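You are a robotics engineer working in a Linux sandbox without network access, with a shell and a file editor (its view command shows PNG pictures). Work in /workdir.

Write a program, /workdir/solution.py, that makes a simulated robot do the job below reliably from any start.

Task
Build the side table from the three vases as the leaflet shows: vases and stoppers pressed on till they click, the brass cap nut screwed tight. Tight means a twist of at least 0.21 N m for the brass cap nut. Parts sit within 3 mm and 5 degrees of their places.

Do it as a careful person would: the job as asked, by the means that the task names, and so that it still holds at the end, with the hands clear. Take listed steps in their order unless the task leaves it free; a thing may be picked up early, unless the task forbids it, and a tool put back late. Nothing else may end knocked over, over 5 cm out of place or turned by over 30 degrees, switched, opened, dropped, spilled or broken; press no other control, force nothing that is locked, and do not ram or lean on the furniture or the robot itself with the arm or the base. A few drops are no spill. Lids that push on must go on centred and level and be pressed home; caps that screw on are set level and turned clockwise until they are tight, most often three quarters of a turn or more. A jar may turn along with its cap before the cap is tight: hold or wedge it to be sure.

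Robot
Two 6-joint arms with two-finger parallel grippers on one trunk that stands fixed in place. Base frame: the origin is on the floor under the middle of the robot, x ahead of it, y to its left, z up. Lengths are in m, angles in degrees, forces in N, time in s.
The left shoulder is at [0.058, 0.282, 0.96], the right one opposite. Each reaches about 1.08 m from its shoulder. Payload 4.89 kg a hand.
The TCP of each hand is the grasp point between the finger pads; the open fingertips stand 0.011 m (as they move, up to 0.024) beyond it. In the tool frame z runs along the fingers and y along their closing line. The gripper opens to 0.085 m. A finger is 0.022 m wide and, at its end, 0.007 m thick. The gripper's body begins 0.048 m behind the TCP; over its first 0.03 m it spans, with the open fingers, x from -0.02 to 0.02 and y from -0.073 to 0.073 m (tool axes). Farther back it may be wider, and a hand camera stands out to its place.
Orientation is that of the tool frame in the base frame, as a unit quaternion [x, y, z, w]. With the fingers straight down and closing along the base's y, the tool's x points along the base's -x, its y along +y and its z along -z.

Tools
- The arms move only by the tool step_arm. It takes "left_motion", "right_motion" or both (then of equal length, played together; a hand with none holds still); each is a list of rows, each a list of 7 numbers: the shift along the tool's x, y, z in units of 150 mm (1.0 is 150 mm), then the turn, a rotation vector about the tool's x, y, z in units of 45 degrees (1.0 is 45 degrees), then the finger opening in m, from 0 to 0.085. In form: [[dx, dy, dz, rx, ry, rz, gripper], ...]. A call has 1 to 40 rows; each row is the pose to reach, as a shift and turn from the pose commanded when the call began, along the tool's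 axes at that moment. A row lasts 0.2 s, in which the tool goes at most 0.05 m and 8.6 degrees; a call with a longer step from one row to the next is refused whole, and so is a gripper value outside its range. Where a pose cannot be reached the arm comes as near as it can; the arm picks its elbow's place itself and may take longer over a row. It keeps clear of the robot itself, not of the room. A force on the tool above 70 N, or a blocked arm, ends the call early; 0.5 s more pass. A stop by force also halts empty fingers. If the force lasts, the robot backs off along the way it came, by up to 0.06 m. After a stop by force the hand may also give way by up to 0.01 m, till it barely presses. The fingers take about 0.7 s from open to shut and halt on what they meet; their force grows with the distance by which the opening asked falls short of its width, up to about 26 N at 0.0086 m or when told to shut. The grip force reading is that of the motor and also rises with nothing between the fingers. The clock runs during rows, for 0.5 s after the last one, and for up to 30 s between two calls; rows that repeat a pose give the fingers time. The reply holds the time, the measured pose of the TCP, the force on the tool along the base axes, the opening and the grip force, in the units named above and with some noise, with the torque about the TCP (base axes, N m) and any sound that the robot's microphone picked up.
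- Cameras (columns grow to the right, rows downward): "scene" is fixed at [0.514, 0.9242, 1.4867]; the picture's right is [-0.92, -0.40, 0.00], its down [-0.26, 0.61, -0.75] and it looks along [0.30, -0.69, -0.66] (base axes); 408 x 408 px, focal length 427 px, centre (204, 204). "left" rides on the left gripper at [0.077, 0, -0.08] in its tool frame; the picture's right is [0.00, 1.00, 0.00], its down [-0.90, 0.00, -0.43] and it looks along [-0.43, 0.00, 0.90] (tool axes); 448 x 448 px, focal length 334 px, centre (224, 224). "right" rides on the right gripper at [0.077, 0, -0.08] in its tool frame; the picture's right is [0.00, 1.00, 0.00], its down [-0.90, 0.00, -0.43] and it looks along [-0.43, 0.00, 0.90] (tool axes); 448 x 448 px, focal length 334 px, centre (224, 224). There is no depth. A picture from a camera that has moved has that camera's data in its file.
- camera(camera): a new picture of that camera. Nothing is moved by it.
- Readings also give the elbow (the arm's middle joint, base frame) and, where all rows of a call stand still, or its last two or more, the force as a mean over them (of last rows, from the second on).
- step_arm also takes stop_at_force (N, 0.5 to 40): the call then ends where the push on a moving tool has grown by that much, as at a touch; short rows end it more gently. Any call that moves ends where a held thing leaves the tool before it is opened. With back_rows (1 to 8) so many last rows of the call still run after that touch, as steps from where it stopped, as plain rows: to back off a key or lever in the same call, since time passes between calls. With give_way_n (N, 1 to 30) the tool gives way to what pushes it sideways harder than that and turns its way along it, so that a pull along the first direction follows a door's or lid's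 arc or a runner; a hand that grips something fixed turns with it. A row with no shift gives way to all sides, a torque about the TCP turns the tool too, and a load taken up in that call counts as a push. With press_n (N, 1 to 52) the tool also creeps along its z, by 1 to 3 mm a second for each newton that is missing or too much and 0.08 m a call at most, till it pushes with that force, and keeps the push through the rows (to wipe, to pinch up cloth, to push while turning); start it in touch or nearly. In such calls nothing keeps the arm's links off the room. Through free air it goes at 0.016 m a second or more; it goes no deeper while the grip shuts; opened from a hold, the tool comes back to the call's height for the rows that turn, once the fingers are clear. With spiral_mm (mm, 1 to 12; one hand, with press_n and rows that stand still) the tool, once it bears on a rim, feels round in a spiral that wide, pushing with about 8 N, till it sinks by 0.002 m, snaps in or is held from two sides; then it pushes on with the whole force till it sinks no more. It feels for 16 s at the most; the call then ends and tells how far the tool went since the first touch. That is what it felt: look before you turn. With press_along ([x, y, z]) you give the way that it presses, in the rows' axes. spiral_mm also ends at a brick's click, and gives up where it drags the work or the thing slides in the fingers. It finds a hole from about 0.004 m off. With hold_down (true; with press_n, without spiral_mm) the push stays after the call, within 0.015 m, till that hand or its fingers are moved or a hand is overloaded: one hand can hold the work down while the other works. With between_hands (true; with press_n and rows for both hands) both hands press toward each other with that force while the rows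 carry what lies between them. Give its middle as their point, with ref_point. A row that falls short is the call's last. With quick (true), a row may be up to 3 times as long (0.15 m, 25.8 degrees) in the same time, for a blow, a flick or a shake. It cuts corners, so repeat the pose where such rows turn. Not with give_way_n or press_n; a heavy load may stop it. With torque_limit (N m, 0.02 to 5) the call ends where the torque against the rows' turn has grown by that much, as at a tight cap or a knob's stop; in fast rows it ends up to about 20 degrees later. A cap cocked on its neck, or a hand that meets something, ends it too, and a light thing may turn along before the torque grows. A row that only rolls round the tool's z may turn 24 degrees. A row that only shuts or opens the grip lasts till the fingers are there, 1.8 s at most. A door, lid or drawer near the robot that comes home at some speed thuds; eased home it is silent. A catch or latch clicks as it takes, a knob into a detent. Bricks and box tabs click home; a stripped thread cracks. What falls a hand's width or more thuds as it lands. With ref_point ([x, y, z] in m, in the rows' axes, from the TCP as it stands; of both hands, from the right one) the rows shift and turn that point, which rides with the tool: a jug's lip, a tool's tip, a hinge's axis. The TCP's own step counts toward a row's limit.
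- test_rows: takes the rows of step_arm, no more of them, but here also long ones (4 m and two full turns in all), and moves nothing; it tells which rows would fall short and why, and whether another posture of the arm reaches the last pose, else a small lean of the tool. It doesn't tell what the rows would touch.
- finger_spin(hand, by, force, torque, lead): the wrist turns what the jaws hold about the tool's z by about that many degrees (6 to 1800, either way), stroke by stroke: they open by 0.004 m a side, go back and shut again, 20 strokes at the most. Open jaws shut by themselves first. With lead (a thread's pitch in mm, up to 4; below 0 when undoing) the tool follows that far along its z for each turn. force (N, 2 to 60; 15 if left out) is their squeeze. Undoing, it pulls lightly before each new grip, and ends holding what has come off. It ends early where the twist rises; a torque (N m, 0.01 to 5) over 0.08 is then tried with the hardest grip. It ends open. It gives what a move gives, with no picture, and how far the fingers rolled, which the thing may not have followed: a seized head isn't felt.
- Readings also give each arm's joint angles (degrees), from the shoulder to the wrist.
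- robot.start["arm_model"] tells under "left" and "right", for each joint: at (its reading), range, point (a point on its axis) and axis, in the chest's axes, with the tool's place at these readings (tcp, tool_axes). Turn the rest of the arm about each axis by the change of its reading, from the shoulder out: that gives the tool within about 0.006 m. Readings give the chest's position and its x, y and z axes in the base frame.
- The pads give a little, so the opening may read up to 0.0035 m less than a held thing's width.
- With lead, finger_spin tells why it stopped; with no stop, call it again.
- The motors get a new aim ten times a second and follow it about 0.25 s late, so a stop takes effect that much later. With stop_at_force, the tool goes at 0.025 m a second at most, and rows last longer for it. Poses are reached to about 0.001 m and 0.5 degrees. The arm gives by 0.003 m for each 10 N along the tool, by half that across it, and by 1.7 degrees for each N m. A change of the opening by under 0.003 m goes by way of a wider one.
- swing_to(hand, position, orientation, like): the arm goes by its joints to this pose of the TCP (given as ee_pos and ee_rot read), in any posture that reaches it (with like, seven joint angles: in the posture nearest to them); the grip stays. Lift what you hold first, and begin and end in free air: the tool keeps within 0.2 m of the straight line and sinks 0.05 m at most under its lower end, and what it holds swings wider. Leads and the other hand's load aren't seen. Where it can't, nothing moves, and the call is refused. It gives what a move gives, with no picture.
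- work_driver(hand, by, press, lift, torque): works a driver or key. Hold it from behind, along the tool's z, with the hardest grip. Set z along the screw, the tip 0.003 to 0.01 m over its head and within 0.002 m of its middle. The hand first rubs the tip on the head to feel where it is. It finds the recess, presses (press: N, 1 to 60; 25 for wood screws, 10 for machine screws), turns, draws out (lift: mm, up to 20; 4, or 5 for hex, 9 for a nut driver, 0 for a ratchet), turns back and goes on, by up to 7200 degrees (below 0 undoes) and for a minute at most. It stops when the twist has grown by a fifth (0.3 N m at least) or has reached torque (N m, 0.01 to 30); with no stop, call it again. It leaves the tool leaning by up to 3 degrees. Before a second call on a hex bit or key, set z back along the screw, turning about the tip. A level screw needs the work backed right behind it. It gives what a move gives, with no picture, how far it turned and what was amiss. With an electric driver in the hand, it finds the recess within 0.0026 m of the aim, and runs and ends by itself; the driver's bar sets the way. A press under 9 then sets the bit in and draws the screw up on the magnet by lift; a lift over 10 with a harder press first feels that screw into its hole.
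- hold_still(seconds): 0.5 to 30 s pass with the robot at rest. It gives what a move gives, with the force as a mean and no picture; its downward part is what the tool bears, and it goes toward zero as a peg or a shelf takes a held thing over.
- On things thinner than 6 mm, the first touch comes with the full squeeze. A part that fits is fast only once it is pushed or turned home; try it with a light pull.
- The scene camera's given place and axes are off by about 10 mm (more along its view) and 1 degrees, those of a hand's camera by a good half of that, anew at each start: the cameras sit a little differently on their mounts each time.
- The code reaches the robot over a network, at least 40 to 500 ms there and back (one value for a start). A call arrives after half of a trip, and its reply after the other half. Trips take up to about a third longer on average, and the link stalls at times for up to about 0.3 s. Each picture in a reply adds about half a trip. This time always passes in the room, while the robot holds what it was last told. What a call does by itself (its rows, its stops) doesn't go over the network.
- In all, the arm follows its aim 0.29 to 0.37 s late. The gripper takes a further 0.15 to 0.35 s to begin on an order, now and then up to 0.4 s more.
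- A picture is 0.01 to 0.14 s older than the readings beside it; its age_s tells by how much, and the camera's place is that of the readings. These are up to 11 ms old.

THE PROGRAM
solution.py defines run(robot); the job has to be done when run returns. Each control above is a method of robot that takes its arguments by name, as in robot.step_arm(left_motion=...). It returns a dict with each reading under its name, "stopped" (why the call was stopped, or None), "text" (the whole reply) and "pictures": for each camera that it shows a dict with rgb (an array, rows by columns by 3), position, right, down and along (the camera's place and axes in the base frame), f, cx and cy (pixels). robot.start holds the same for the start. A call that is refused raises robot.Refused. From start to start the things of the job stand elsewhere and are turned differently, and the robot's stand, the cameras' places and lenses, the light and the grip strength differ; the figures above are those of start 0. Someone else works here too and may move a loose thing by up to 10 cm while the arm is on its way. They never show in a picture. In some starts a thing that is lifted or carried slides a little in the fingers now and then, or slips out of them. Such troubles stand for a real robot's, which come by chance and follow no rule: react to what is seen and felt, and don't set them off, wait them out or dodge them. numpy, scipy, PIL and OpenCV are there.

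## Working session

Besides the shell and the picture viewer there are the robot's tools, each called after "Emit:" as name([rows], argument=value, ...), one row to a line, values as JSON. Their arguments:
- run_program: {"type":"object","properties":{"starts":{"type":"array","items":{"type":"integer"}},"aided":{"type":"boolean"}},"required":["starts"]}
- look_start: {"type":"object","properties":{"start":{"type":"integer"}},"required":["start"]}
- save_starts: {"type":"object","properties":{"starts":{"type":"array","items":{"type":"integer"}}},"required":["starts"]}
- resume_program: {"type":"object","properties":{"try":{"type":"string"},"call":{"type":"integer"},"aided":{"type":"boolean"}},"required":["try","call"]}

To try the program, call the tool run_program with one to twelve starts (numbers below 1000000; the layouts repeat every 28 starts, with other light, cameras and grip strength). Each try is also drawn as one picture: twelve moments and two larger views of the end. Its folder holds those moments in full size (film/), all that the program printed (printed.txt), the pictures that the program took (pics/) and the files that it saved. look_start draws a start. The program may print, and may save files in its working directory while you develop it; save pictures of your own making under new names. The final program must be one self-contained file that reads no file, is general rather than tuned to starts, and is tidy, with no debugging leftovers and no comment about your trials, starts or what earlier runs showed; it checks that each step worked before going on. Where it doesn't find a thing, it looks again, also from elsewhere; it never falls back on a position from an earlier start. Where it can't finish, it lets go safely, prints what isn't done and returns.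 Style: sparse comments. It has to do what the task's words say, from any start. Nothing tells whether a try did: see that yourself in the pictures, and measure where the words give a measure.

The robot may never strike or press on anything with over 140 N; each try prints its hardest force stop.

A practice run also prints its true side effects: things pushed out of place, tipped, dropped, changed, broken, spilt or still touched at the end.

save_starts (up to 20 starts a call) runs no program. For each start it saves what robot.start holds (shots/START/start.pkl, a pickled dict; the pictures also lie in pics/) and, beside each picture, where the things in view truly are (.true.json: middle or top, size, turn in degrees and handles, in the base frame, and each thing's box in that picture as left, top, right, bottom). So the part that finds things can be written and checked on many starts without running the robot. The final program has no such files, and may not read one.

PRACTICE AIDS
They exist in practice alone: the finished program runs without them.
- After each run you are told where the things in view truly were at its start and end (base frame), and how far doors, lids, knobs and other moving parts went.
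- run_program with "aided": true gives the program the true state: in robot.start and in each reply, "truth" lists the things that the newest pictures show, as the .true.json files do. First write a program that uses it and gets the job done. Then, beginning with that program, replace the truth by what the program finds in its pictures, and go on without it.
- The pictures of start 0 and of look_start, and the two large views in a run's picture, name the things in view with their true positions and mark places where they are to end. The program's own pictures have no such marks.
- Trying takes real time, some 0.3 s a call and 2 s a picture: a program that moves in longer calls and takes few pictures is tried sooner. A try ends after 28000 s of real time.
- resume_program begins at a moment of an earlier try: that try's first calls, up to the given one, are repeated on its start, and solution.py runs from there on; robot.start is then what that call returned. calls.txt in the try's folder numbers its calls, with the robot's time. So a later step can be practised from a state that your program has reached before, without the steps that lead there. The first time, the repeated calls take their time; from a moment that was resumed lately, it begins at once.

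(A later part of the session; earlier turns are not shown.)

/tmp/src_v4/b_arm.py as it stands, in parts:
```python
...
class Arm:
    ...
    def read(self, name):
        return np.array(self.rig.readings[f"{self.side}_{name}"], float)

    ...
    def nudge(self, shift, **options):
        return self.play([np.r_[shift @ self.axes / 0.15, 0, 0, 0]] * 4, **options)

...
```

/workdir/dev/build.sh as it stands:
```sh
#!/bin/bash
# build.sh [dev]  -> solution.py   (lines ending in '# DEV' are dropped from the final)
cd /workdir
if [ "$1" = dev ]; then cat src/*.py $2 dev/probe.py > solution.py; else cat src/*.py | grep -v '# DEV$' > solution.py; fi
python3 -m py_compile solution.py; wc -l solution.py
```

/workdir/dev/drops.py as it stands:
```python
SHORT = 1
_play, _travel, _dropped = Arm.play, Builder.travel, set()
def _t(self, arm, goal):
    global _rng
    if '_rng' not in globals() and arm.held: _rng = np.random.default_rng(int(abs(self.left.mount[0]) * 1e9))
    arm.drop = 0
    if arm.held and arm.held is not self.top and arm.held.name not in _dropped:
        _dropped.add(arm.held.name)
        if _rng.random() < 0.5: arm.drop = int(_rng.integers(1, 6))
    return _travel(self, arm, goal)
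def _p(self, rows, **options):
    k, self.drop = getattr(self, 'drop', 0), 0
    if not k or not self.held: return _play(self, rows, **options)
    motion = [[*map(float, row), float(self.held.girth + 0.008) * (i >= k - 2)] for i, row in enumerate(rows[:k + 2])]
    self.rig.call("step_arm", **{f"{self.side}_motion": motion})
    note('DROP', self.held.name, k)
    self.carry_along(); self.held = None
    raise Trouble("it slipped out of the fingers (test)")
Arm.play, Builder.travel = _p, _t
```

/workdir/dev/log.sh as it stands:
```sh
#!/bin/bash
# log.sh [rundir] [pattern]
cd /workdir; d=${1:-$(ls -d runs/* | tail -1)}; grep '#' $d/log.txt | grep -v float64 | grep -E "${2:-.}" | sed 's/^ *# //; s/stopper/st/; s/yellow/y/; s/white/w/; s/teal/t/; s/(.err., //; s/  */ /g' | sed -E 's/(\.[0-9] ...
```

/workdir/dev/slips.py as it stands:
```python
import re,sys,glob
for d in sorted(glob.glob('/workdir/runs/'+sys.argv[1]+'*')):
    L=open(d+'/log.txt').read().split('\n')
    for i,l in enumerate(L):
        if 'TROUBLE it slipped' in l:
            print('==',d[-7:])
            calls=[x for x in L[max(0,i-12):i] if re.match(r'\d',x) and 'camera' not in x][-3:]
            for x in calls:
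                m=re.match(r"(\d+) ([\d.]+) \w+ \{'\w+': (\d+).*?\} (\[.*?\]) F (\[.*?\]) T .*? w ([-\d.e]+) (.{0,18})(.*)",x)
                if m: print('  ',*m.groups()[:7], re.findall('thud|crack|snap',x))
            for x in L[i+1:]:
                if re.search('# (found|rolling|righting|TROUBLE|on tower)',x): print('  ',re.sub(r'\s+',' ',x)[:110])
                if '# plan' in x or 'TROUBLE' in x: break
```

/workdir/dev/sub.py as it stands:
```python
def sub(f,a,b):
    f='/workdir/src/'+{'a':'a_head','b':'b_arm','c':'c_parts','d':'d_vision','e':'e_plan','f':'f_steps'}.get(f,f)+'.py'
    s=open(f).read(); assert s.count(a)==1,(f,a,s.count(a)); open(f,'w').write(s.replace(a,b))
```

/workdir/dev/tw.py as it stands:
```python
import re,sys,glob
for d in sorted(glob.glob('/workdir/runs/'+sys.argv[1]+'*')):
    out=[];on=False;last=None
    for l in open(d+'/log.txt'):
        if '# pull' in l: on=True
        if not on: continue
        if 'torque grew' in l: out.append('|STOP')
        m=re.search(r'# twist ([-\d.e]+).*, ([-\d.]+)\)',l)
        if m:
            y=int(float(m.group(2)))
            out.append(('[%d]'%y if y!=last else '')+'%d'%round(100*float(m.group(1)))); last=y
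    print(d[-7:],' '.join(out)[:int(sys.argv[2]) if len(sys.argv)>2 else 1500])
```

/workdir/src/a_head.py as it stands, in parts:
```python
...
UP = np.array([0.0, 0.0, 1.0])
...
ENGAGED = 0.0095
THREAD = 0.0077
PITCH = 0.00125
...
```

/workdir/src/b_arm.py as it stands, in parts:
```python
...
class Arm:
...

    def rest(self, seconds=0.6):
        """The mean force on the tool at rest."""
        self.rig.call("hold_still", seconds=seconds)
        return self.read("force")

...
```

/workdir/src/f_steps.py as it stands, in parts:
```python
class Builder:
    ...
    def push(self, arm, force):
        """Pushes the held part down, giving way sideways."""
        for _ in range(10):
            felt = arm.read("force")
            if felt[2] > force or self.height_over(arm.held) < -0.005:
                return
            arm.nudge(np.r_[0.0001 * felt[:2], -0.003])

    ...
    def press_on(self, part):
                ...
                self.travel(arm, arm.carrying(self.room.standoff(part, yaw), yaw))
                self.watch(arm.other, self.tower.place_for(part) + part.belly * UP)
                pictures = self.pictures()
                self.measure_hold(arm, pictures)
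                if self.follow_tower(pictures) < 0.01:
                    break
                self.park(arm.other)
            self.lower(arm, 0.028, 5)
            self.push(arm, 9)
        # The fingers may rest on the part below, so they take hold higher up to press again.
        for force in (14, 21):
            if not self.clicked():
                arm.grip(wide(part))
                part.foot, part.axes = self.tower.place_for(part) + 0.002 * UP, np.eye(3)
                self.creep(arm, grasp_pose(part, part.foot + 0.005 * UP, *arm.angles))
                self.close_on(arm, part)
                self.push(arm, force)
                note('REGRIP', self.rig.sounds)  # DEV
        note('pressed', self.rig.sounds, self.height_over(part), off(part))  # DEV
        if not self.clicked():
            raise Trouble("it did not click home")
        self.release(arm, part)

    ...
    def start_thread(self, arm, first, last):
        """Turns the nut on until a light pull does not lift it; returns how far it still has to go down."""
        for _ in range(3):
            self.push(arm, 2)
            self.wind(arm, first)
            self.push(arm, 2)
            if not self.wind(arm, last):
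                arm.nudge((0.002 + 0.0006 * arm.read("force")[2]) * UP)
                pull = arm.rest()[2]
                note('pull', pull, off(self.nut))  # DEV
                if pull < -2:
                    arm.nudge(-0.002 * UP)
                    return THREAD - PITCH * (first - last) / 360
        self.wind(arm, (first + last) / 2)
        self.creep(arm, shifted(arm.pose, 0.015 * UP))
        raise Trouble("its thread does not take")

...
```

Emit:
run_program(starts=[240,241,242,243,244,245,246,247,248,249,250,251], aided=true)

```text
start 240: the program ran to its end; ended at 784 s after 356 calls; force stops 0; side effects: none; picture: runs/035_start240/film.png
truly, at the start (base frame, m): round table base middle [0.783, 0.283, 0.763], turned -94.0 degrees; oak table top middle [0.8, 0.55, 0.796], turned -90.0 degrees; white vase middle [0.913, 0.095, 0.806], turned -95.0 degrees; white stopper middle [0.785, 0.101, 0.762], turned -179.0 degrees; teal vase middle [0.963, -0.089, 0.799], turned -89.0 degrees; teal stopper middle [0.848, -0.078, 0.762], turned 28.0 degrees; yellow vase middle [0.673, -0.098, 0.792], turned 175.0 degrees; yellow stopper middle [0.763, -0.019, 0.764], turned 177.0 degrees; brass cap nut middle [0.67, 0.093, 0.748], turned -68.0 degrees; leaflet middle [1.019, 0.429, 0.887], turned -86.0 degrees
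truly, at the end (base frame, m): round table base middle [0.783, 0.283, 0.763], turned -94.0 degrees; oak table top middle [0.783, 0.283, 1.163], turned -101.0 degrees; white vase middle [0.783, 0.283, 0.834], turned -83.0 degrees; white stopper middle [0.783, 0.283, 0.908], turned -165.0 degrees; teal vase middle [0.783, 0.283, 0.971], turned -65.0 degrees; yellow vase middle [0.783, 0.283, 1.094], turned -155.0 degrees; yellow stopper middle [0.783, 0.283, 1.155], turned -161.0 degrees; brass cap nut middle [0.783, 0.283, 1.178], turned -86.0 degrees
The cap nut holds a twist of 0.34 N m.
The side table is built.

start 241: the program ran to its end; ended at 777 s after 355 calls; force stops 0; side effects: none; picture: runs/035_start241/film.png
truly, at the start (base frame, m): round table base middle [0.777, 0.187, 0.763], turned -83.0 degrees; oak table top middle [0.75, 0.45, 0.796], turned -90.0 degrees; white vase middle [0.927, -0.024, 0.806], turned -68.0 degrees; white stopper middle [0.741, -0.113, 0.762], turned -78.0 degrees; teal vase middle [0.853, -0.178, 0.799], turned 174.0 degrees; teal stopper middle [0.746, -0.212, 0.762], turned -82.0 degrees; yellow vase middle [0.785, -0.007, 0.792], turned -84.0 degrees; yellow stopper middle [0.648, -0.082, 0.764], turned 44.0 degrees; brass cap nut middle [0.648, -0.203, 0.748], turned 38.0 degrees; leaflet middle [0.999, 0.409, 0.887], turned -86.0 degrees
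truly, at the end (base frame, m): round table base middle [0.776, 0.186, 0.763], turned -83.0 degrees; oak table top middle [0.777, 0.186, 1.163], turned -109.0 degrees; white vase middle [0.776, 0.186, 0.834], turned -55.0 degrees; white stopper middle [0.776, 0.186, 0.908], turned -85.0 degrees; teal vase middle [0.776, 0.186, 0.971], turned -164.0 degrees; yellow stopper middle [0.776, 0.186, 1.155], turned 67.0 degrees; brass cap nut middle [0.776, 0.186, 1.178], turned 33.0 degrees
The cap nut holds a twist of 0.36 N m.
The side table is built.

start 242: the program ran to its end; ended at 1115 s after 455 calls; force stops 0; side effects: none; picture: runs/035_start242/film.png
truly, at the start (base frame, m): round table base middle [0.891, 0.197, 0.763], turned -91.0 degrees; oak table top middle [0.85, 0.45, 0.796], turned -90.0 degrees; white vase middle [1.017, -0.027, 0.806], turned -71.0 degrees; white stopper middle [0.733, 0.007, 0.762], turned 78.0 degrees; teal vase middle [0.915, -0.211, 0.799], turned -72.0 degrees; teal stopper middle [0.815, -0.096, 0.762], turned -164.0 degrees; yellow vase middle [0.854, 0.007, 0.792], turned -20.0 degrees; yellow stopper middle [0.776, -0.208, 0.764], turned 166.0 degrees; brass cap nut middle [0.699, -0.224, 0.748], turned 30.0 degrees
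truly, at the end (base frame, m): round table base middle [0.891, 0.196, 0.763], turned -92.0 degrees; oak table top middle [0.892, 0.196, 1.163], turned -106.0 degrees; white vase middle [0.891, 0.196, 0.834], turned -59.0 degrees; teal vase middle [0.891, 0.196, 0.971], turned -52.0 degrees; teal stopper middle [0.891, 0.196, 1.037], turned -150.0 degrees; yellow vase middle [0.891, 0.196, 1.094], turned -8.0 degrees; yellow stopper middle [0.891, 0.196, 1.155], turned -169.0 degrees; brass cap nut middle [0.891, 0.196, 1.178], turned 24.0 degrees
white vase: it slipped out of the fingers
cap nut: it slipped out of the fingers
The cap nut holds a twist of 0.34 N m.
The side table is built.

start 243: the program ran to its end; ended at 971 s after 369 calls; force stops 0; side effects: none; picture: runs/035_start243/film.png
truly, at the start (base frame, m): round table base middle [0.824, 0.237, 0.763], turned -85.0 degrees; oak table top middle [0.75, 0.5, 0.796], turned -90.0 degrees; white vase middle [0.915, 0.029, 0.806], turned -75.0 degrees; white stopper middle [0.641, 0.023, 0.762], turned -93.0 degrees; teal vase middle [0.907, -0.126, 0.799], turned 177.0 degrees; teal stopper middle [0.716, -0.126, 0.762], turned -59.0 degrees; yellow vase middle [0.756, 0.044, 0.792], turned -60.0 degrees; yellow stopper middle [0.636, -0.131, 0.764], turned -165.0 degrees; brass cap nut middle [0.629, 0.221, 0.748], turned -83.0 degrees
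truly, at the end (base frame, m): round table base middle [0.824, 0.237, 0.763], turned -85.0 degrees; oak table top middle [0.824, 0.238, 1.163], turned -104.0 degrees; white vase middle [0.824, 0.237, 0.834], turned -62.0 degrees; white stopper middle [0.824, 0.237, 0.908], turned -73.0 degrees; teal vase middle [0.824, 0.237, 0.971], turned -165.0 degrees; teal stopper middle [0.824, 0.237, 1.037], turned -34.0 degrees; yellow vase middle [0.824, 0.237, 1.094], turned -45.0 degrees; yellow stopper middle [0.824, 0.237, 1.155], turned -135.0 degrees; brass cap nut middle [0.824, 0.237, 1.178], turned -116.0 degrees
white vase: it is not where it was
The cap nut holds a twist of 0.34 N m.
The side table is built.

start 244: the program ran to its end; ended at 832 s after 340 calls; force stops 0; side effects: none; picture: runs/035_start244/film.png
truly, at the start (base frame, m): round table base middle [0.738, 0.186, 0.763], turned -80.0 degrees; oak table top middle [0.75, 0.45, 0.796], turned -90.0 degrees; white vase middle [0.985, -0.021, 0.806], turned -92.0 degrees; white stopper middle [0.854, -0.02, 0.762], turned 42.0 degrees; teal vase middle [0.824, -0.168, 0.799], turned -65.0 degrees; teal stopper middle [0.685, -0.186, 0.762], turned 108.0 degrees; yellow vase middle [0.723, -0.011, 0.792], turned -84.0 degrees; yellow stopper middle [0.622, 0.002, 0.764], turned -24.0 degrees; brass cap nut middle [0.602, -0.12, 0.748], turned 10.0 degrees; leaflet middle [0.962, 0.311, 0.887], turned -92.0 degrees
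truly, at the end (base frame, m): round table base middle [0.738, 0.185, 0.763], turned -80.0 degrees; oak table top middle [0.737, 0.185, 1.163], turned -109.0 degrees; white vase middle [0.738, 0.185, 0.834], turned -75.0 degrees; white stopper middle [0.738, 0.185, 0.908], turned 56.0 degrees; teal vase middle [0.738, 0.185, 0.971], turned -41.0 degrees; teal stopper middle [0.738, 0.185, 1.037], turned 134.0 degrees; yellow vase middle [0.738, 0.185, 1.094], turned -69.0 degrees; yellow stopper middle [0.738, 0.186, 1.155], turned -7.0 degrees; brass cap nut middle [0.738, 0.186, 1.178], turned 1.0 degrees
The cap nut holds a twist of 0.36 N m.
The side table is built.

start 245: the program ran to its end; ended at 1199 s after 532 calls; force stops 0; side effects: none; picture: runs/035_start245/film.png
truly, at the start (base frame, m): round table base middle [0.823, 0.123, 0.763], turned -90.0 degrees; oak table top middle [0.75, 0.4, 0.796], turned -90.0 degrees; white vase middle [0.899, -0.091, 0.806], turned -85.0 degrees; white stopper middle [0.639, -0.236, 0.762], turned 76.0 degrees; teal vase middle [0.919, -0.227, 0.799], turned -77.0 degrees; teal stopper middle [0.715, -0.126, 0.762], turned -133.0 degrees; yellow vase middle [0.648, 0.027, 0.792], turned -96.0 degrees; yellow stopper middle [0.724, -0.208, 0.764], turned -83.0 degrees; brass cap nut middle [0.618, -0.065, 0.748], turned -26.0 degrees
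truly, at the end (base frame, m): round table base middle [0.823, 0.121, 0.763], turned -91.0 degrees; oak table top middle [0.824, 0.122, 1.163], turned -113.0 degrees; white vase middle [0.823, 0.121, 0.834], turned -74.0 degrees; white stopper middle [0.823, 0.121, 0.908], turned 93.0 degrees; teal vase middle [0.823, 0.121, 0.971], turned -55.0 degrees; teal stopper middle [0.823, 0.121, 1.037], turned -115.0 degrees; yellow vase middle [0.823, 0.121, 1.094], turned -87.0 degrees; yellow stopper middle [0.823, 0.121, 1.155], turned -61.0 degrees; brass cap nut middle [0.823, 0.121, 1.178], turned -48.0 degrees
white stopper: it slipped out of the fingers
The cap nut holds a twist of 0.27 N m.
The side table is built.

start 246: the program ran to its end; ended at 873 s after 362 calls; force stops 0; side effects: none; picture: runs/035_start246/film.png
truly, at the start (base frame, m): round table base middle [0.742, 0.225, 0.763], turned -84.0 degrees; oak table top middle [0.75, 0.5, 0.796], turned -90.0 degrees; white vase middle [0.967, 0.065, 0.806], turned -114.0 degrees; white stopper middle [0.723, -0.072, 0.762], turned -87.0 degrees; teal vase middle [0.924, -0.118, 0.799], turned 93.0 degrees; teal stopper middle [0.798, -0.114, 0.762], turned -93.0 degrees; yellow vase middle [0.738, 0.034, 0.792], turned 156.0 degrees; yellow stopper middle [0.672, -0.158, 0.764], turned 142.0 degrees; brass cap nut middle [0.621, 0.041, 0.748], turned 6.0 degrees; leaflet middle [0.99, 0.386, 0.887], turned -100.0 degrees
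truly, at the end (base frame, m): round table base middle [0.742, 0.225, 0.763], turned -84.0 degrees; oak table top middle [0.742, 0.224, 1.163], turned -106.0 degrees; white vase middle [0.742, 0.225, 0.834], turned -100.0 degrees; white stopper middle [0.742, 0.225, 0.908], turned -69.0 degrees; teal vase middle [0.742, 0.225, 0.971], turned 118.0 degrees; teal stopper middle [0.742, 0.225, 1.037], turned -71.0 degrees; yellow vase middle [0.742, 0.225, 1.094], turned 170.0 degrees; yellow stopper middle [0.742, 0.225, 1.155], turned 170.0 degrees; brass cap nut middle [0.742, 0.225, 1.178], turned -10.0 degrees
The cap nut holds a twist of 0.35 N m.
The side table is built.

start 247: the program ran to its end; ended at 982 s after 385 calls; force stops 0; side effects: none; picture: runs/035_start247/film.png
truly, at the start (base frame, m): round table base middle [0.75, 0.135, 0.763], turned -96.0 degrees; oak table top middle [0.75, 0.4, 0.796], turned -90.0 degrees; white vase middle [0.908, -0.069, 0.806], turned -72.0 degrees; white stopper middle [0.64, -0.156, 0.762], turned -120.0 degrees; teal vase middle [0.905, -0.227, 0.799], turned 112.0 degrees; teal stopper middle [0.636, -0.25, 0.762], turned -82.0 degrees; yellow vase middle [0.752, -0.051, 0.792], turned -78.0 degrees; yellow stopper middle [0.736, -0.263, 0.764], turned 67.0 degrees; brass cap nut middle [0.639, -0.045, 0.748], turned -27.0 degrees; leaflet middle [0.984, 0.246, 0.887], turned -87.0 degrees
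truly, at the end (base frame, m): round table base middle [0.75, 0.134, 0.763], turned -96.0 degrees; oak table top middle [0.75, 0.134, 1.163], turned -113.0 degrees; white vase middle [0.75, 0.134, 0.834], turned -60.0 degrees; yellow stopper middle [0.75, 0.134, 1.155], turned 91.0 degrees; brass cap nut middle [0.75, 0.134, 1.178], turned -47.0 degrees
white vase: it is not where it was
The cap nut holds a twist of 0.33 N m.
The side table is built.

start 248: the program ran to its end; ended at 917 s after 350 calls; force stops 0; side effects: none; picture: runs/035_start248/film.png
truly, at the start (base frame, m): round table base middle [0.783, 0.233, 0.763], turned -97.0 degrees; oak table top middle [0.75, 0.5, 0.796], turned -90.0 degrees; white vase middle [0.887, 0.032, 0.806], turned -77.0 degrees; white stopper middle [0.743, -0.067, 0.762], turned -82.0 degrees; teal vase middle [0.914, -0.117, 0.799], turned -164.0 degrees; teal stopper middle [0.629, 0.034, 0.762], turned -88.0 degrees; yellow vase middle [0.723, 0.045, 0.792], turned -80.0 degrees; yellow stopper middle [0.684, -0.166, 0.764], turned -109.0 degrees; brass cap nut middle [0.663, -0.066, 0.748], turned 125.0 degrees; leaflet middle [1.01, 0.431, 0.887], turned -83.0 degrees
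truly, at the end (base frame, m): round table base middle [0.784, 0.233, 0.763], turned -97.0 degrees; oak table top middle [0.784, 0.232, 1.163], turned -105.0 degrees; white vase middle [0.784, 0.233, 0.834], turned -64.0 degrees; white stopper middle [0.784, 0.233, 0.908], turned -66.0 degrees; yellow vase middle [0.784, 0.233, 1.094], turned -65.0 degrees; yellow stopper middle [0.784, 0.233, 1.155], turned -79.0 degrees; brass cap nut middle [0.784, 0.233, 1.178], turned 114.0 degrees
teal stopper: it is not where it was
The cap nut holds a twist of 0.35 N m.
The side table is built.

start 249: the program ran to its end; ended at 891 s after 367 calls; force stops 0; side effects: none; picture: runs/035_start249/film.png
truly, at the start (base frame, m): round table base middle [0.752, 0.197, 0.763], turned -86.0 degrees; oak table top middle [0.75, 0.5, 0.796], turned -90.0 degrees; white vase middle [0.961, 0.058, 0.806], turned 125.0 degrees; white stopper middle [0.805, 0.01, 0.762], turned -56.0 degrees; teal vase middle [0.921, -0.12, 0.799], turned 23.0 degrees; teal stopper middle [0.67, -0.075, 0.762], turned 171.0 degrees; yellow vase middle [0.703, -0.185, 0.792], turned 173.0 degrees; yellow stopper middle [0.719, 0.044, 0.764], turned -9.0 degrees; brass cap nut middle [0.603, -0.116, 0.748], turned -134.0 degrees; leaflet middle [0.994, 0.389, 0.887], turned -85.0 degrees
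truly, at the end (base frame, m): round table base middle [0.752, 0.196, 0.763], turned -86.0 degrees; oak table top middle [0.751, 0.196, 1.163], turned -108.0 degrees; white vase middle [0.752, 0.196, 0.834], turned 137.0 degrees; white stopper middle [0.752, 0.196, 0.908], turned -44.0 degrees; teal vase middle [0.752, 0.196, 0.971], turned 45.0 degrees; teal stopper middle [0.752, 0.196, 1.037], turned -168.0 degrees; yellow vase middle [0.752, 0.196, 1.094], turned -160.0 degrees; yellow stopper middle [0.752, 0.196, 1.155], turned -1.0 degrees; brass cap nut middle [0.752, 0.196, 1.178], turned -143.0 degrees
The cap nut holds a twist of 0.31 N m.
The side table is built.

start 250: the program ran to its end; ended at 774 s after 344 calls; force stops 0; side effects: none; picture: runs/035_start250/film.png
truly, at the start (base frame, m): round table base middle [0.77, 0.129, 0.763], turned -84.0 degrees; oak table top middle [0.75, 0.4, 0.796], turned -90.0 degrees; white vase middle [0.943, -0.087, 0.806], turned -106.0 degrees; white stopper middle [0.625, -0.093, 0.762], turned -94.0 degrees; teal vase middle [0.895, -0.239, 0.799], turned -55.0 degrees; teal stopper middle [0.75, -0.216, 0.762], turned -145.0 degrees; yellow vase middle [0.755, -0.1, 0.792], turned -93.0 degrees; yellow stopper middle [0.625, -0.18, 0.764], turned -90.0 degrees; brass cap nut middle [0.656, -0.267, 0.748], turned -117.0 degrees; leaflet middle [0.973, 0.26, 0.887], turned -90.0 degrees
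truly, at the end (base frame, m): round table base middle [0.771, 0.13, 0.763], turned -85.0 degrees; oak table top middle [0.771, 0.13, 1.163], turned -112.0 degrees; white vase middle [0.771, 0.13, 0.834], turned -90.0 degrees; yellow stopper middle [0.771, 0.13, 1.155], turned -66.0 degrees; brass cap nut middle [0.771, 0.13, 1.178], turned -124.0 degrees
The cap nut holds a twist of 0.33 N m.
The side table is built.

start 251: the program ran to its end; ended at 872 s after 365 calls; force stops 0; side effects: none; picture: runs/035_start251/film.png
truly, at the start (base frame, m): round table base middle [0.753, 0.21, 0.763], turned -95.0 degrees; oak table top middle [0.75, 0.5, 0.796], turned -90.0 degrees; white vase middle [0.861, 0.0, 0.806], turned -89.0 degrees; white stopper middle [0.746, -0.074, 0.762], turned -93.0 degrees; teal vase middle [0.991, -0.148, 0.799], turned -130.0 degrees; teal stopper middle [0.861, -0.125, 0.762], turned -23.0 degrees; yellow vase middle [0.697, 0.023, 0.792], turned 84.0 degrees; yellow stopper middle [0.592, 0.012, 0.764], turned -99.0 degrees; brass cap nut middle [0.652, -0.168, 0.748], turned -140.0 degrees; leaflet middle [0.99, 0.427, 0.887], turned -81.0 degrees
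truly, at the end (base frame, m): round table base middle [0.753, 0.21, 0.763], turned -95.0 degrees; oak table top middle [0.753, 0.21, 1.163], turned -106.0 degrees; white vase middle [0.753, 0.21, 0.834], turned -76.0 degrees; white stopper middle [0.753, 0.21, 0.908], turned -96.0 degrees; teal vase middle [0.753, 0.21, 0.971], turned -104.0 degrees; teal stopper middle [0.753, 0.21, 1.037], turned -2.0 degrees; yellow vase middle [0.753, 0.21, 1.094], turned 99.0 degrees; yellow stopper middle [0.753, 0.21, 1.155], turned -81.0 degrees; brass cap nut middle [0.753, 0.21, 1.178], turned -148.0 degrees
The cap nut holds a twist of 0.39 N m.
The side table is built.
```

```bash
cd /workdir; python3 dev/slips.py 035; grep -l -E "thud|crack|pop" runs/035*/log.txt; grep -h -E "# (cpu)" runs/035*/log.txt | tr '\n' ' '; python3 dev/tw.py 035_start245 900; for d in runs/035*; do echo $d $(grep -c REGRIP $d/log.txt) $(grep '# lowered' $d/log.txt | wc -l) $(grep -E '# (hold|tower|on tower|spot) ' $d/log.txt | grep -oE ' 0\.[0-9]+ ' | sort -n | head -3 | tr -d '\n'); done
```

```text
== tart242
   49 144.0 2 [1.0134, -0.0302, 0.8748] [-0.3, -0.7, 0.5] 0.054   []
   50 146.0 5 [1.0135, -0.0307, 0.9042] [-0.2, 0.5, 0.1] 0.0433   []
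   51 147.5 17 [1.014, -0.0316, 0.9014] [1.5, -1.0, -1.0] 0.0001 stopped in row 1 ( []
    # found white vase 0 ('err', [0.7, -0.5, 0.0], 0, -75.0)
== tart242
   282 687.0 6 [0.6908, -0.2176, 0.768] [0.0, 0.3, -0.1] 0.0578   []
   284 689.6 2 [0.6907, -0.2176, 0.7681] [0.1, 0.3, 0.1] 0.032   []
   285 691.6 5 [0.6913, -0.2185, 0.7956] [0.3, -0.2, 0.1] 0.0   []
    # found cap nut 0 ('err', [0.8, -0.7, 0.0], 0, 29.0)
== tart245
   75 209.8 2 [0.6346, -0.2373, 0.7692] [0.0, -0.6, -0.5] 0.085   []
   77 213.2 2 [0.6346, -0.2374, 0.7693] [0.7, 0.4, -0.2] 0.0569   []
   78 216.1 5 [0.6344, -0.2382, 0.7994] [0.8, -0.2, 0.2] 0.0098 stopped in row 5 ( []
    # found white stopper 0 ('err', [0.3, -0.2, 0.5], 0, 66.0)
runs/035_start245/log.txt
   # cpu 79.5210192    # cpu 73.480506061    # cpu 114.322217239    # cpu 109.046633541    # cpu 82.152985471    # cpu 89.779756803    # cpu 82.87150459    # cpu 111.422021195    # cpu 80.981442993    # cpu 78.917482319    # cpu 79.304199475    # cpu 70.59822822400001 tart245 |STOP [-36]19 [-37]22 23 [-38]24 26 [-39]30 21 24 24 20 18 18 19 16 16 12 12 2 |STOP -7 [-40]23 29 31 30 29 21 [-41]22 19 16 20 24 26 26 29 26 24 26 [-42]21 20 20 19 11 15 15 8 |STOP 24 21 15 20 24 [-43]19 15 |STOP 15 29 20 28 23 22 22 20 18 19 22 [-44]27 28 24 21 26 24 22 21 19 16 13 18 13 0 |STOP -18 16 25 27 [-45]27 22 20 23 18 13 16 23 24 23 28 [-46]22 23 22 24 19 16 22 16 10 |STOP 14 11 7 1 4 |STOP 26 25 [-47]26 26 17 15 19 24 25 30 16 24 22 22 22 [-48]23 23 18 14 14 9 |STOP [-47]-5 [-48]20 25 22 19 15 20 18 24 19 31 [-49]27 23
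runs/035_start240 0 9 0.0371 0.0557 0.0648
runs/035_start241 0 9 0.0082 0.019 0.0403
runs/035_start242 1 10 0.0054 0.04 0.0784
runs/035_start243 0 9 0.0082 0.0097 0.03
runs/035_start244 0 8 0.0535 0.0849 0.1053
runs/035_start245 0 9 0.0119 0.0491 0.0619
runs/035_start246 1 9 0.0258 0.033 0.0341
runs/035_start247 0 8 0.0089 0.03 0.0512
runs/035_start248 0 8 0.0027 0.06 0.1096
runs/035_start249 0 8 0.0022 0.003 0.0627
runs/035_start250 0 8 0.123 0.1248 0.129
runs/035_start251 4 8 0.0237 0.0348 0.1336
```

```bash
cd /workdir && grep -E "thud|crack|pop" runs/035_start245/log.txt | cut -c1-220; dev/log.sh runs/035_start251 'REGRIP|pressed|lowered' 150; for d in runs/035*; do echo ${d: -3} hold $(grep -E '# hold ' $d/log.txt | sed -E 's/.* (0\.[0-9]+|1\.0) moved.*/\1/' | sort -n | head -2 | tr '\n' ' ') tower $(grep -E '# tower ' $d/log.txt | awk '{print $3}' | sort -n | head -1) on $(grep -E '# on tower ' $d/log.txt | awk '{print $6, substr($7,1,7)}' | tr '\n' ' ') spot $(grep -E '# (spot|review) ' $d/log.txt | awk '{print $5}' | sort -n | head -3| tr '\n' ' '); done
```

```text
224 537.3 step_arm {'left_motion': 4} [0.8189, 0.1255, 1.1614] F [-0.2, -1.4, -2.2] T [-0.12, 0.02, 0.03] w 0.0454  {'heard': 'pop'}
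   # pressed snappopsnap -0.0015169291270851204 ('err', [-0.3, -1.4, -2.0], 0, -60.0)
lowered w vase 0.0014 [0.1, -0.1, 1.5], 0, -76.0)
pressed snap 0.0013 [0.7, -0.5, 1.4], 0, -76.0)
lowered w st 0.0007 [-0.5, 0.5, 0.4], 0, -96.0)
pressed snap 0.0007 [-0.5, 0.5, 0.4], 0, -96.0)
lowered t vase 0.0011 [0.6, -0.2, 1.1], 0, -104.0)
pressed snap 0.0012 [0.0, -0.0, 1.1], 0, -104.0)
lowered t st 0.0032 [-0.4, 0.5, -0.6], 0, 0.0)
REGRIP 
REGRIP snap
pressed snap 0.0008 [-0.0, -0.0, 1.1], 0, -2.0)
lowered y vase 0.0004 [0.4, -0.3, -0.3], 0, 100.0)
pressed snap 0.0004 [0.6, -0.1, -0.2], 0, 100.0)
lowered y st 0.0054 [1.5, -0.8, -1.0], 2, -79.0)
REGRIP 
REGRIP snap
pressed snap 0.0008 [0.5, -0.7, 0.4], 1, -81.0)
lowered oak top 2.2842e-05 [0.0, 0.4, -1.1], 0, -105.0)
lowered cap nut 0.0079 [1.1, -0.2, -0.1], 0, -131.0)
240 hold 0.68 0.75 tower 0.79 on 0.96 0.00053 0.89 0.00021 spot 0.53 0.66 0.67
241 hold 0.72 0.74 tower 0.8 on 0.95 0.00015 0.89 0.00054 spot 0.64 0.68 0.69
242 hold 0.83 0.83 tower 0.78 on 0.92 0.00024 0.87 0.00011 spot 0.68 0.7 0.71
243 hold 0.81 0.81 tower 0.76 on 0.94 0.00022 0.91 0.00012 spot 0.03 0.53 0.58
244 hold 0.75 0.77 tower 0.79 on 0.94 3.48275 0.89 0.00066 spot 0.67 0.72 0.77
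245 hold 0.74 0.75 tower 0.74 on 0.94 -0.0003 0.83 0.00056 spot 0.59 0.61 0.7
246 hold 0.75 0.81 tower 0.78 on 0.93 -0.0004 0.89 0.00089 spot 0.71 0.76 0.77
247 hold 0.77 0.78 tower 0.8 on 0.91 0.00021 0.88 0.00015 spot 0.03 0.72 0.73
248 hold 0.79 0.79 tower 0.78 on 0.94 -0.0002 0.86 0.00062 spot 0.06 0.67 0.71
249 hold 0.65 0.66 tower 0.76 on 0.93 -5.3857 0.89 0.00030 spot 0.55 0.56 0.6
250 hold 0.74 0.75 tower 0.76 on 0.97 -0.0005 0.91 -0.0014 spot 0.74 0.75 0.76
251 hold 0.73 0.73 tower 0.79 on 0.94 0.00011 0.91 0.00026 spot 0.62 0.65 0.67
```

```bash
cd /workdir && awk '$1>=219 && $1<=231 && $1 ~ /^[0-9]+$/' runs/035_start245/log.txt | sed "s/step_arm//; s/'left_motion'//" | cut -c1-190; echo; n=$(grep -n 'lowered teal stopper' runs/035_start251/log.txt | cut -d: -f1); sed -n "$((n-1)),$((n+32))p" runs/035_start251/log.txt | sed "s/step_arm//; s/'left_motion'//" | cut -c1-150;  n=$(grep -n 'lowered yellow stopper' runs/035_start251/log.txt | cut -d: -f1); sed -n "$((n-1)),$((n+32))p" runs/035_start251/log.txt | sed "s/step_arm//; s/'left_motion'//" | cut -c1-150; grep -l "'pop'" runs/0[23]*/log.txt
```

```text
219 526.1 camera {'camera': 'right'} [0.717, -0.0398, 1.3039] F [-0.1, -0.1, -0.8] T [0.01, -0.01, 0.01] w 0.0851  {'taken': ''}
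220 530.4  {: 6} [0.8183, 0.1246, 1.1871] F [0.3, -0.8, -0.6] T [-0.01, -0.01, -0.01] w 0.0454  
221 530.4 camera {'camera': 'left'} [0.8183, 0.1246, 1.1871] F [0.3, -0.8, -0.6] T [-0.01, -0.01, -0.01] w 0.0454  {'taken': ''}
222 530.4 camera {'camera': 'right'} [0.7171, -0.0398, 1.3039] F [-0.1, -0.1, -0.7] T [0.02, -0.03, 0.02] w 0.0851  {'taken': ''}
223 535.4  {: 13, 'stop_at_force': 5} [0.8189, 0.1256, 1.1599] F [-0.8, -0.5, -10.3] T [-0.11, 0.22, 0.01] w 0.0454 stopped in row 12 (left hand): the force on the tool changed by as much as
224 537.3  {: 4} [0.8189, 0.1255, 1.1614] F [-0.2, -1.4, -2.2] T [-0.12, 0.02, 0.03] w 0.0454  {'heard': 'pop'}
225 539.1  {: 4} [0.8185, 0.1252, 1.1599] F [-0.7, -0.4, 3.0] T [-0.21, 0.06, 0.01] w 0.0454  {'heard': 'snap'}
226 541.0  {: 4} [0.818, 0.1252, 1.1599] F [0.8, -0.9, 6.9] T [-0.18, 0.09, 0.0] w 0.0454  
227 542.8  {: 4} [0.8174, 0.1253, 1.1597] F [1.8, -0.7, 12.4] T [-0.12, 0.06, 0.02] w 0.0454  
228 545.5  {: 2} [0.8175, 0.1253, 1.1597] F [0.5, 0.7, 0.1] T [0.01, -0.01, 0.02] w 0.0722  
229 547.3  {: 4} [0.8196, 0.1252, 1.1966] F [0.5, 0.4, 0.8] T [0.0, 0.03, -0.01] w 0.0722  
230 551.4  {'right_motion': 15} [0.5191, -0.4996, 1.1507] F [0.0, 0.7, 0.4] T [0.01, 0.0, 0.0] w 0.0851  
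231 554.9  {: 12} [0.6113, 0.4242, 1.0256] F [-0.3, 0.1, -0.5] T [0.01, -0.01, 0.0] w 0.0851  

133 312.2  {'right_motion': 13, 'stop_at_force': 5} [0.7491, 0.205, 1.0469] F [-0.6, 0.5, 1.5] T [-0.01, -0.02, -0.05] w 0.0513 stopped in row 12 (rig
   # lowered teal stopper 0.00323382081828516 ('err', [-0.4, 0.5, -0.6], 0, 0.0)
134 313.9  {'right_motion': 4} [0.7491, 0.205, 1.0468] F [-0.7, 0.4, 4.1] T [0.0, -0.02, -0.04] w 0.0513  
135 315.7  {'right_motion': 4} [0.749, 0.2049, 1.0465] F [0.6, 1.3, 8.6] T [0.09, -0.03, -0.04] w 0.0513  
136 317.4  {'right_motion': 4} [0.7489, 0.2047, 1.0465] F [1.0, 0.5, 11.8] T [0.11, 0.01, -0.08] w 0.0513  
137 319.7  {'right_motion': 2} [0.7489, 0.2047, 1.0465] F [0.3, 0.4, -0.4] T [-0.02, 0.0, 0.02] w 0.0783  
138 321.0  {'right_motion': 2, 'stop_at_force': 5} [0.7496, 0.206, 1.0414] F [-0.1, 0.8, -0.6] T [-0.01, 0.04, -0.01] w 0.0783  
139 323.6  {'right_motion': 2} [0.7497, 0.2059, 1.0414] F [0.6, 0.2, -0.2] T [-0.01, 0.0, -0.01] w 0.0508  
140 325.4  {'right_motion': 4} [0.7495, 0.2058, 1.0414] F [0.2, 0.8, 4.4] T [0.01, 0.04, 0.06] w 0.0508  
141 327.1  {'right_motion': 4} [0.7494, 0.2057, 1.0414] F [0.5, -0.3, 7.5] T [0.06, 0.03, -0.02] w 0.0508  
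142 328.8  {'right_motion': 4} [0.7496, 0.2055, 1.0413] F [0.0, 1.0, 11.7] T [0.08, 0.08, 0.0] w 0.0508  
143 330.5  {'right_motion': 4} [0.7494, 0.2055, 1.0411] F [0.9, 1.0, 15.9] T [0.1, -0.04, -0.05] w 0.0508  
   # REGRIP 
144 332.9  {'right_motion': 2} [0.7495, 0.2055, 1.0411] F [0.1, -0.8, -0.2] T [-0.04, 0.02, 0.03] w 0.0781  
145 334.4  {'right_motion': 2, 'stop_at_force': 5} [0.7496, 0.2055, 1.0392] F [0.5, 0.7, 0.2] T [-0.01, -0.04, -0.02] w 0.0781  
146 336.9  {'right_motion': 2} [0.7499, 0.2056, 1.0394] F [-0.5, 1.2, 0.2] T [-0.02, 0.02, 0.0] w 0.0507  
147 338.6  {'right_motion': 4} [0.7499, 0.2058, 1.0394] F [-0.8, -1.1, 4.4] T [-0.02, 0.01, 0.04] w 0.0507  
148 340.4  {'right_motion': 4} [0.7496, 0.2055, 1.0394] F [1.3, 0.1, 8.4] T [0.05, 0.02, 0.02] w 0.0507  
149 342.1  {'right_motion': 4} [0.7494, 0.2054, 1.0393] F [0.8, 1.7, 13.5] T [0.07, -0.04, 0.03] w 0.0507  
150 343.9  {'right_motion': 4} [0.7495, 0.2056, 1.039] F [0.1, 0.3, 17.5] T [0.08, -0.06, 0.0] w 0.0507  
151 345.6  {'right_motion': 4} [0.7491, 0.2053, 1.0382] F [1.4, 1.0, 21.0] T [-0.01, 0.0, -0.05] w 0.0507  {'heard': 'snap'}
152 347.3  {'right_motion': 4} [0.7491, 0.2054, 1.0382] F [0.3, 0.3, 26.2] T [-0.06, 0.04, -0.08] w 0.0507  
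   # REGRIP snap
   # pressed snap 0.0008950193897574454 ('err', [-0.0, -0.0, 1.1], 0, -2.0)
153 349.8  {'right_motion': 2} [0.7492, 0.2054, 1.0383] F [0.3, 0.5, -0.1] T [-0.03, 0.01, 0.03] w 0.0783  
154 351.6  {'right_motion': 4} [0.7511, 0.2069, 1.066] F [-0.7, -0.5, 0.0] T [0.0, 0.02, -0.01] w 0.0783  
155 354.9  {: 11} [0.5194, 0.5995, 1.1504] F [0.5, -0.3, -0.2] T [-0.01, 0.0, 0.01] w 0.0818  
156 357.9  {'right_motion': 10} [0.5991, -0.0731, 1.0246] F [-0.5, 0.5, 0.1] T [-0.02, -0.04, 0.01] w 0.0852  
157 357.9 camera {'camera': 'right'} [0.5991, -0.0731, 1.0246] F [-0.5, 0.5, 0.1] T [-0.02, -0.04, 0.01] w 0.0852  {'taken': ''}
   # review yellow vase 0.86 ('err', [0.2, -0.1, -0.5], 0, 84.0)
   # review yellow stopper 1.0 ('err', [0.1, 0.5, 0.5], 0, -99.0)
   # review cap nut 0.84 ('err', [-0.3, -0.1, 0.0], 0, -140.0)
   # plan yellow vase 1.6 left (45, -180) None
158 362.2  {'right_motion': 13} [0.5192, -0.5013, 1.1506] F [-0.4, 0.7, 0.2] T [-0.01, 0.0, -0.02] w 0.0852  
199 452.3  {: 13, 'stop_at_force': 5} [0.7483, 0.2118, 1.1648] F [0.2, -0.2, -0.2] T [-0.02, 0.03, 0.01] w 0.0446 stopped in row 12 (left hand): the f
   # lowered yellow stopper 0.005462342288286459 ('err', [1.5, -0.8, -1.0], 2, -79.0)
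200 454.0  {: 4} [0.7482, 0.2118, 1.1645] F [1.6, 0.9, 4.6] T [0.02, -0.08, 0.02] w 0.0446  
201 455.8  {: 4} [0.748, 0.212, 1.1637] F [0.5, -0.6, 8.2] T [0.01, -0.1, 0.02] w 0.0446  
202 457.5  {: 4} [0.7478, 0.2121, 1.1635] F [1.6, 0.1, 11.8] T [-0.05, -0.06, 0.01] w 0.0446  
203 459.6  {: 2} [0.748, 0.2121, 1.1636] F [-0.8, 1.2, 0.2] T [0.01, -0.03, -0.01] w 0.0723  
204 460.9  {: 2, 'stop_at_force': 5} [0.7488, 0.2116, 1.1581] F [0.0, 0.7, 0.3] T [0.03, 0.0, -0.01] w 0.0723  
205 463.3  {: 2} [0.7489, 0.2118, 1.1586] F [0.0, 0.4, 0.6] T [0.01, -0.01, -0.02] w 0.0447  
206 465.0  {: 4} [0.7486, 0.2118, 1.1586] F [-0.6, -0.6, 4.8] T [-0.03, 0.02, 0.02] w 0.0447  
207 466.8  {: 4} [0.7482, 0.2117, 1.1585] F [-0.1, 0.3, 9.9] T [-0.05, -0.04, 0.01] w 0.0447  
208 468.5  {: 4} [0.7478, 0.2117, 1.1585] F [0.7, -0.6, 16.2] T [-0.06, -0.05, 0.06] w 0.0447  
   # REGRIP 
209 470.6  {: 2} [0.748, 0.2119, 1.1585] F [0.5, 0.5, 0.2] T [0.01, 0.01, -0.01] w 0.0716  
210 472.0  {: 2, 'stop_at_force': 5} [0.7491, 0.2116, 1.1565] F [-0.4, -0.5, 0.1] T [-0.01, -0.05, -0.01] w 0.0716  
211 474.6  {: 2} [0.7491, 0.2117, 1.1567] F [0.3, 0.6, 0.0] T [0.0, 0.0, -0.02] w 0.0442  
212 476.4  {: 4} [0.7488, 0.2117, 1.1566] F [0.2, 0.6, 4.9] T [-0.06, 0.02, 0.0] w 0.0442  
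213 478.1  {: 4} [0.749, 0.2114, 1.1566] F [0.5, 0.7, 10.5] T [-0.02, -0.01, 0.01] w 0.0442  
214 479.8  {: 4} [0.7487, 0.2116, 1.1565] F [0.3, -0.9, 15.6] T [-0.03, -0.08, 0.0] w 0.0442  
215 481.5  {: 4} [0.7486, 0.2114, 1.1562] F [0.7, 0.7, 20.6] T [-0.04, -0.04, 0.03] w 0.0442  
216 483.2  {: 4} [0.7482, 0.2117, 1.1555] F [0.2, -0.8, 26.2] T [-0.03, 0.07, 0.02] w 0.0442  {'heard': 'snap'}
   # REGRIP snap
   # pressed snap 0.0008724875731558335 ('err', [0.5, -0.7, 0.4], 1, -81.0)
217 485.5  {: 2} [0.7486, 0.2115, 1.1552] F [0.3, -0.5, 1.3] T [0.01, -0.01, 0.06] w 0.0721  
218 487.3  {: 4} [0.7503, 0.2121, 1.1862] F [-0.5, 0.0, 0.3] T [-0.02, 0.0, -0.01] w 0.0721  
219 491.4  {'right_motion': 16} [0.5195, -0.5001, 1.1496] F [-0.5, 0.0, 0.8] T [0.02, 0.01, -0.04] w 0.0852  
220 494.9  {: 13} [0.6142, 0.506, 1.0243] F [-0.7, 0.5, 0.0] T [0.01, 0.02, 0.0] w 0.0851  
221 494.9 camera {'camera': 'left'} [0.6142, 0.506, 1.0243] F [-0.7, 0.5, 0.0] T [0.01, 0.02, 0.0] w 0.0851  {'taken': ''}
   # review oak top 0.98 ('err', [0.6, -0.3, 0.1], 0, -90.0)
222 499.0  {: 13} [0.5606, 0.5185, 1.1] F [0.4, 0.0, -0.4] T [-0.03, 0.0, -0.03] w 0.0851  
223 503.3 swing_to {'hand': 'left'} [0.5599, 0.5201, 1.0997] F [0.1, -0.5, 0.4] T [-0.01, 0.0, 0.0] w 0.0851  
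224 506.2  {: 9} [0.5685, 0.4988, 0.8134] F [1.2, 0.1, -0.4] T [-0.01, -0.04, 0.01] w 0.0377  
225 511.3  {'right_motion': 21} [0.6402, 0.245, 1.0238] F [0.7, 0.2, -0.5] T [-0.02, -0.01, 0.01] w 0.0852  
226 511.3 camera {'camera': 'right'} [0.6402, 0.245, 1.0238] F [0.7, 0.2, -0.5] T [-0.02, -0.01, 0.01] w 0.0852  {'taken': ''}
   # spot oak top 0.83 ('err', [-0.1, -0.1, -0.1], 0, -90.0)
runs/021_start10/log.txt
runs/021_start7/log.txt
runs/035_start245/log.txt
```

```bash
cd /workdir && cat > /tmp/e.py <<'E'
exec(open('dev/sub.py').read())
sub('a','THREAD = ','GIVE = 0.0006\nTHREAD = ')
sub('b','''    def rest(self, seconds''','''    def ease(self, lift=0):
        """Takes a downward push off the tool, and lifts it by so much more."""
        self.nudge((GIVE * self.read("force")[2] + lift) * UP)

    def rest(self, seconds''')
sub('f','''arm.nudge((0.002 + 0.0006 * arm.read("force")[2]) * UP)''','arm.ease(0.002)')
sub('f','''            self.push(arm, 9)
''','''            self.push(arm, 9)
            arm.ease()
''')
sub('f','''                self.push(arm, force)
''','''                self.push(arm, force)
                arm.ease()
''')
E
python3 /tmp/e.py
grep -h -A0 "# pressed" runs/03[2-5]*/log.txt | awk '{print $3}' | sort | uniq -c; grep -h "REGRIP" runs/03[2-5]*/log.txt | sort | uniq -c; grep -h -E "# (hold oak)" runs/03[25]*/log.txt | sed -E 's/.*moved (\[[^]]*\]) tilt (\[[^]]*\]).*/\1 \2/' | tr -d '[]' | awk '{m=sqrt($1*$1+$2*$2); if (m>2.5) print}' | head -20; grep -h TROUBLE runs/02[6-9]*/log.txt runs/03[2-5]*/log.txt | sort | uniq -c | sort -rn | head -20; grep -h "slipped" runs/*/printed.txt | grep -v test | sort | uniq -c
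```

```text
    229 
    222 snap
      1 snappopsnap
      6 thudsnap
      1 thudthudsnap
      2    # REGRIP 
     13    # REGRIP snap
 3.6448 -1.9222  0.9216  2.1257 -1.3668
 2.804  -0.6692 -0.8306 -2.1538  0.9046
3.9761 0.2736 0.2901  0.0885 -0.3188
 5.3314 -1.2581  0.7309 -0.2276  0.0625
 3.0215 -1.7358  0.5296 -0.2874 -0.4451
     46    # TROUBLE it slipped out of the fingers (test)
     22    # TROUBLE it slipped out of the fingers
     20    # TROUBLE no hand can set the white stopper upright
     20    # TROUBLE it is not where it was
     16    # TROUBLE the white vase is nowhere to be seen
     14    # TROUBLE the white stopper is nowhere to be seen
     12    # TROUBLE it does not stand up
      9    # TROUBLE no hand can set the yellow vase upright
      8    # TROUBLE no hand can set the white vase upright
      6    # TROUBLE the teal vase is nowhere to be seen
      6    # TROUBLE the teal stopper is nowhere to be seen
      6    # TROUBLE the cap nut is nowhere to be seen
      5    # TROUBLE the yellow stopper is nowhere to be seen
      5    # TROUBLE no hand can set the cap nut upright
      4    # TROUBLE the white stopper is nowhere to be seen standing
      4    # TROUBLE the left arm has no clear route
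      3    # TROUBLE the yellow vase is nowhere to be seen
      3    # TROUBLE the right hand met something
      2    # TROUBLE it does not go on
      1    # TROUBLE the right arm has no clear route
      4 cap nut: it slipped out of the fingers
      1 teal stopper: it slipped out of the fingers
      7 teal vase: it slipped out of the fingers
      5 white stopper: it slipped out of the fingers
      2 white vase: it slipped out of the fingers
      1 yellow stopper: it slipped out of the fingers
      3 yellow vase: it slipped out of the fingers
      1 yellow vase: the yellow vase slipped out of the fingers
```

```bash
cd /workdir && dev/build.sh dev dev/drops.py
```

```text
1545 solution.py
```

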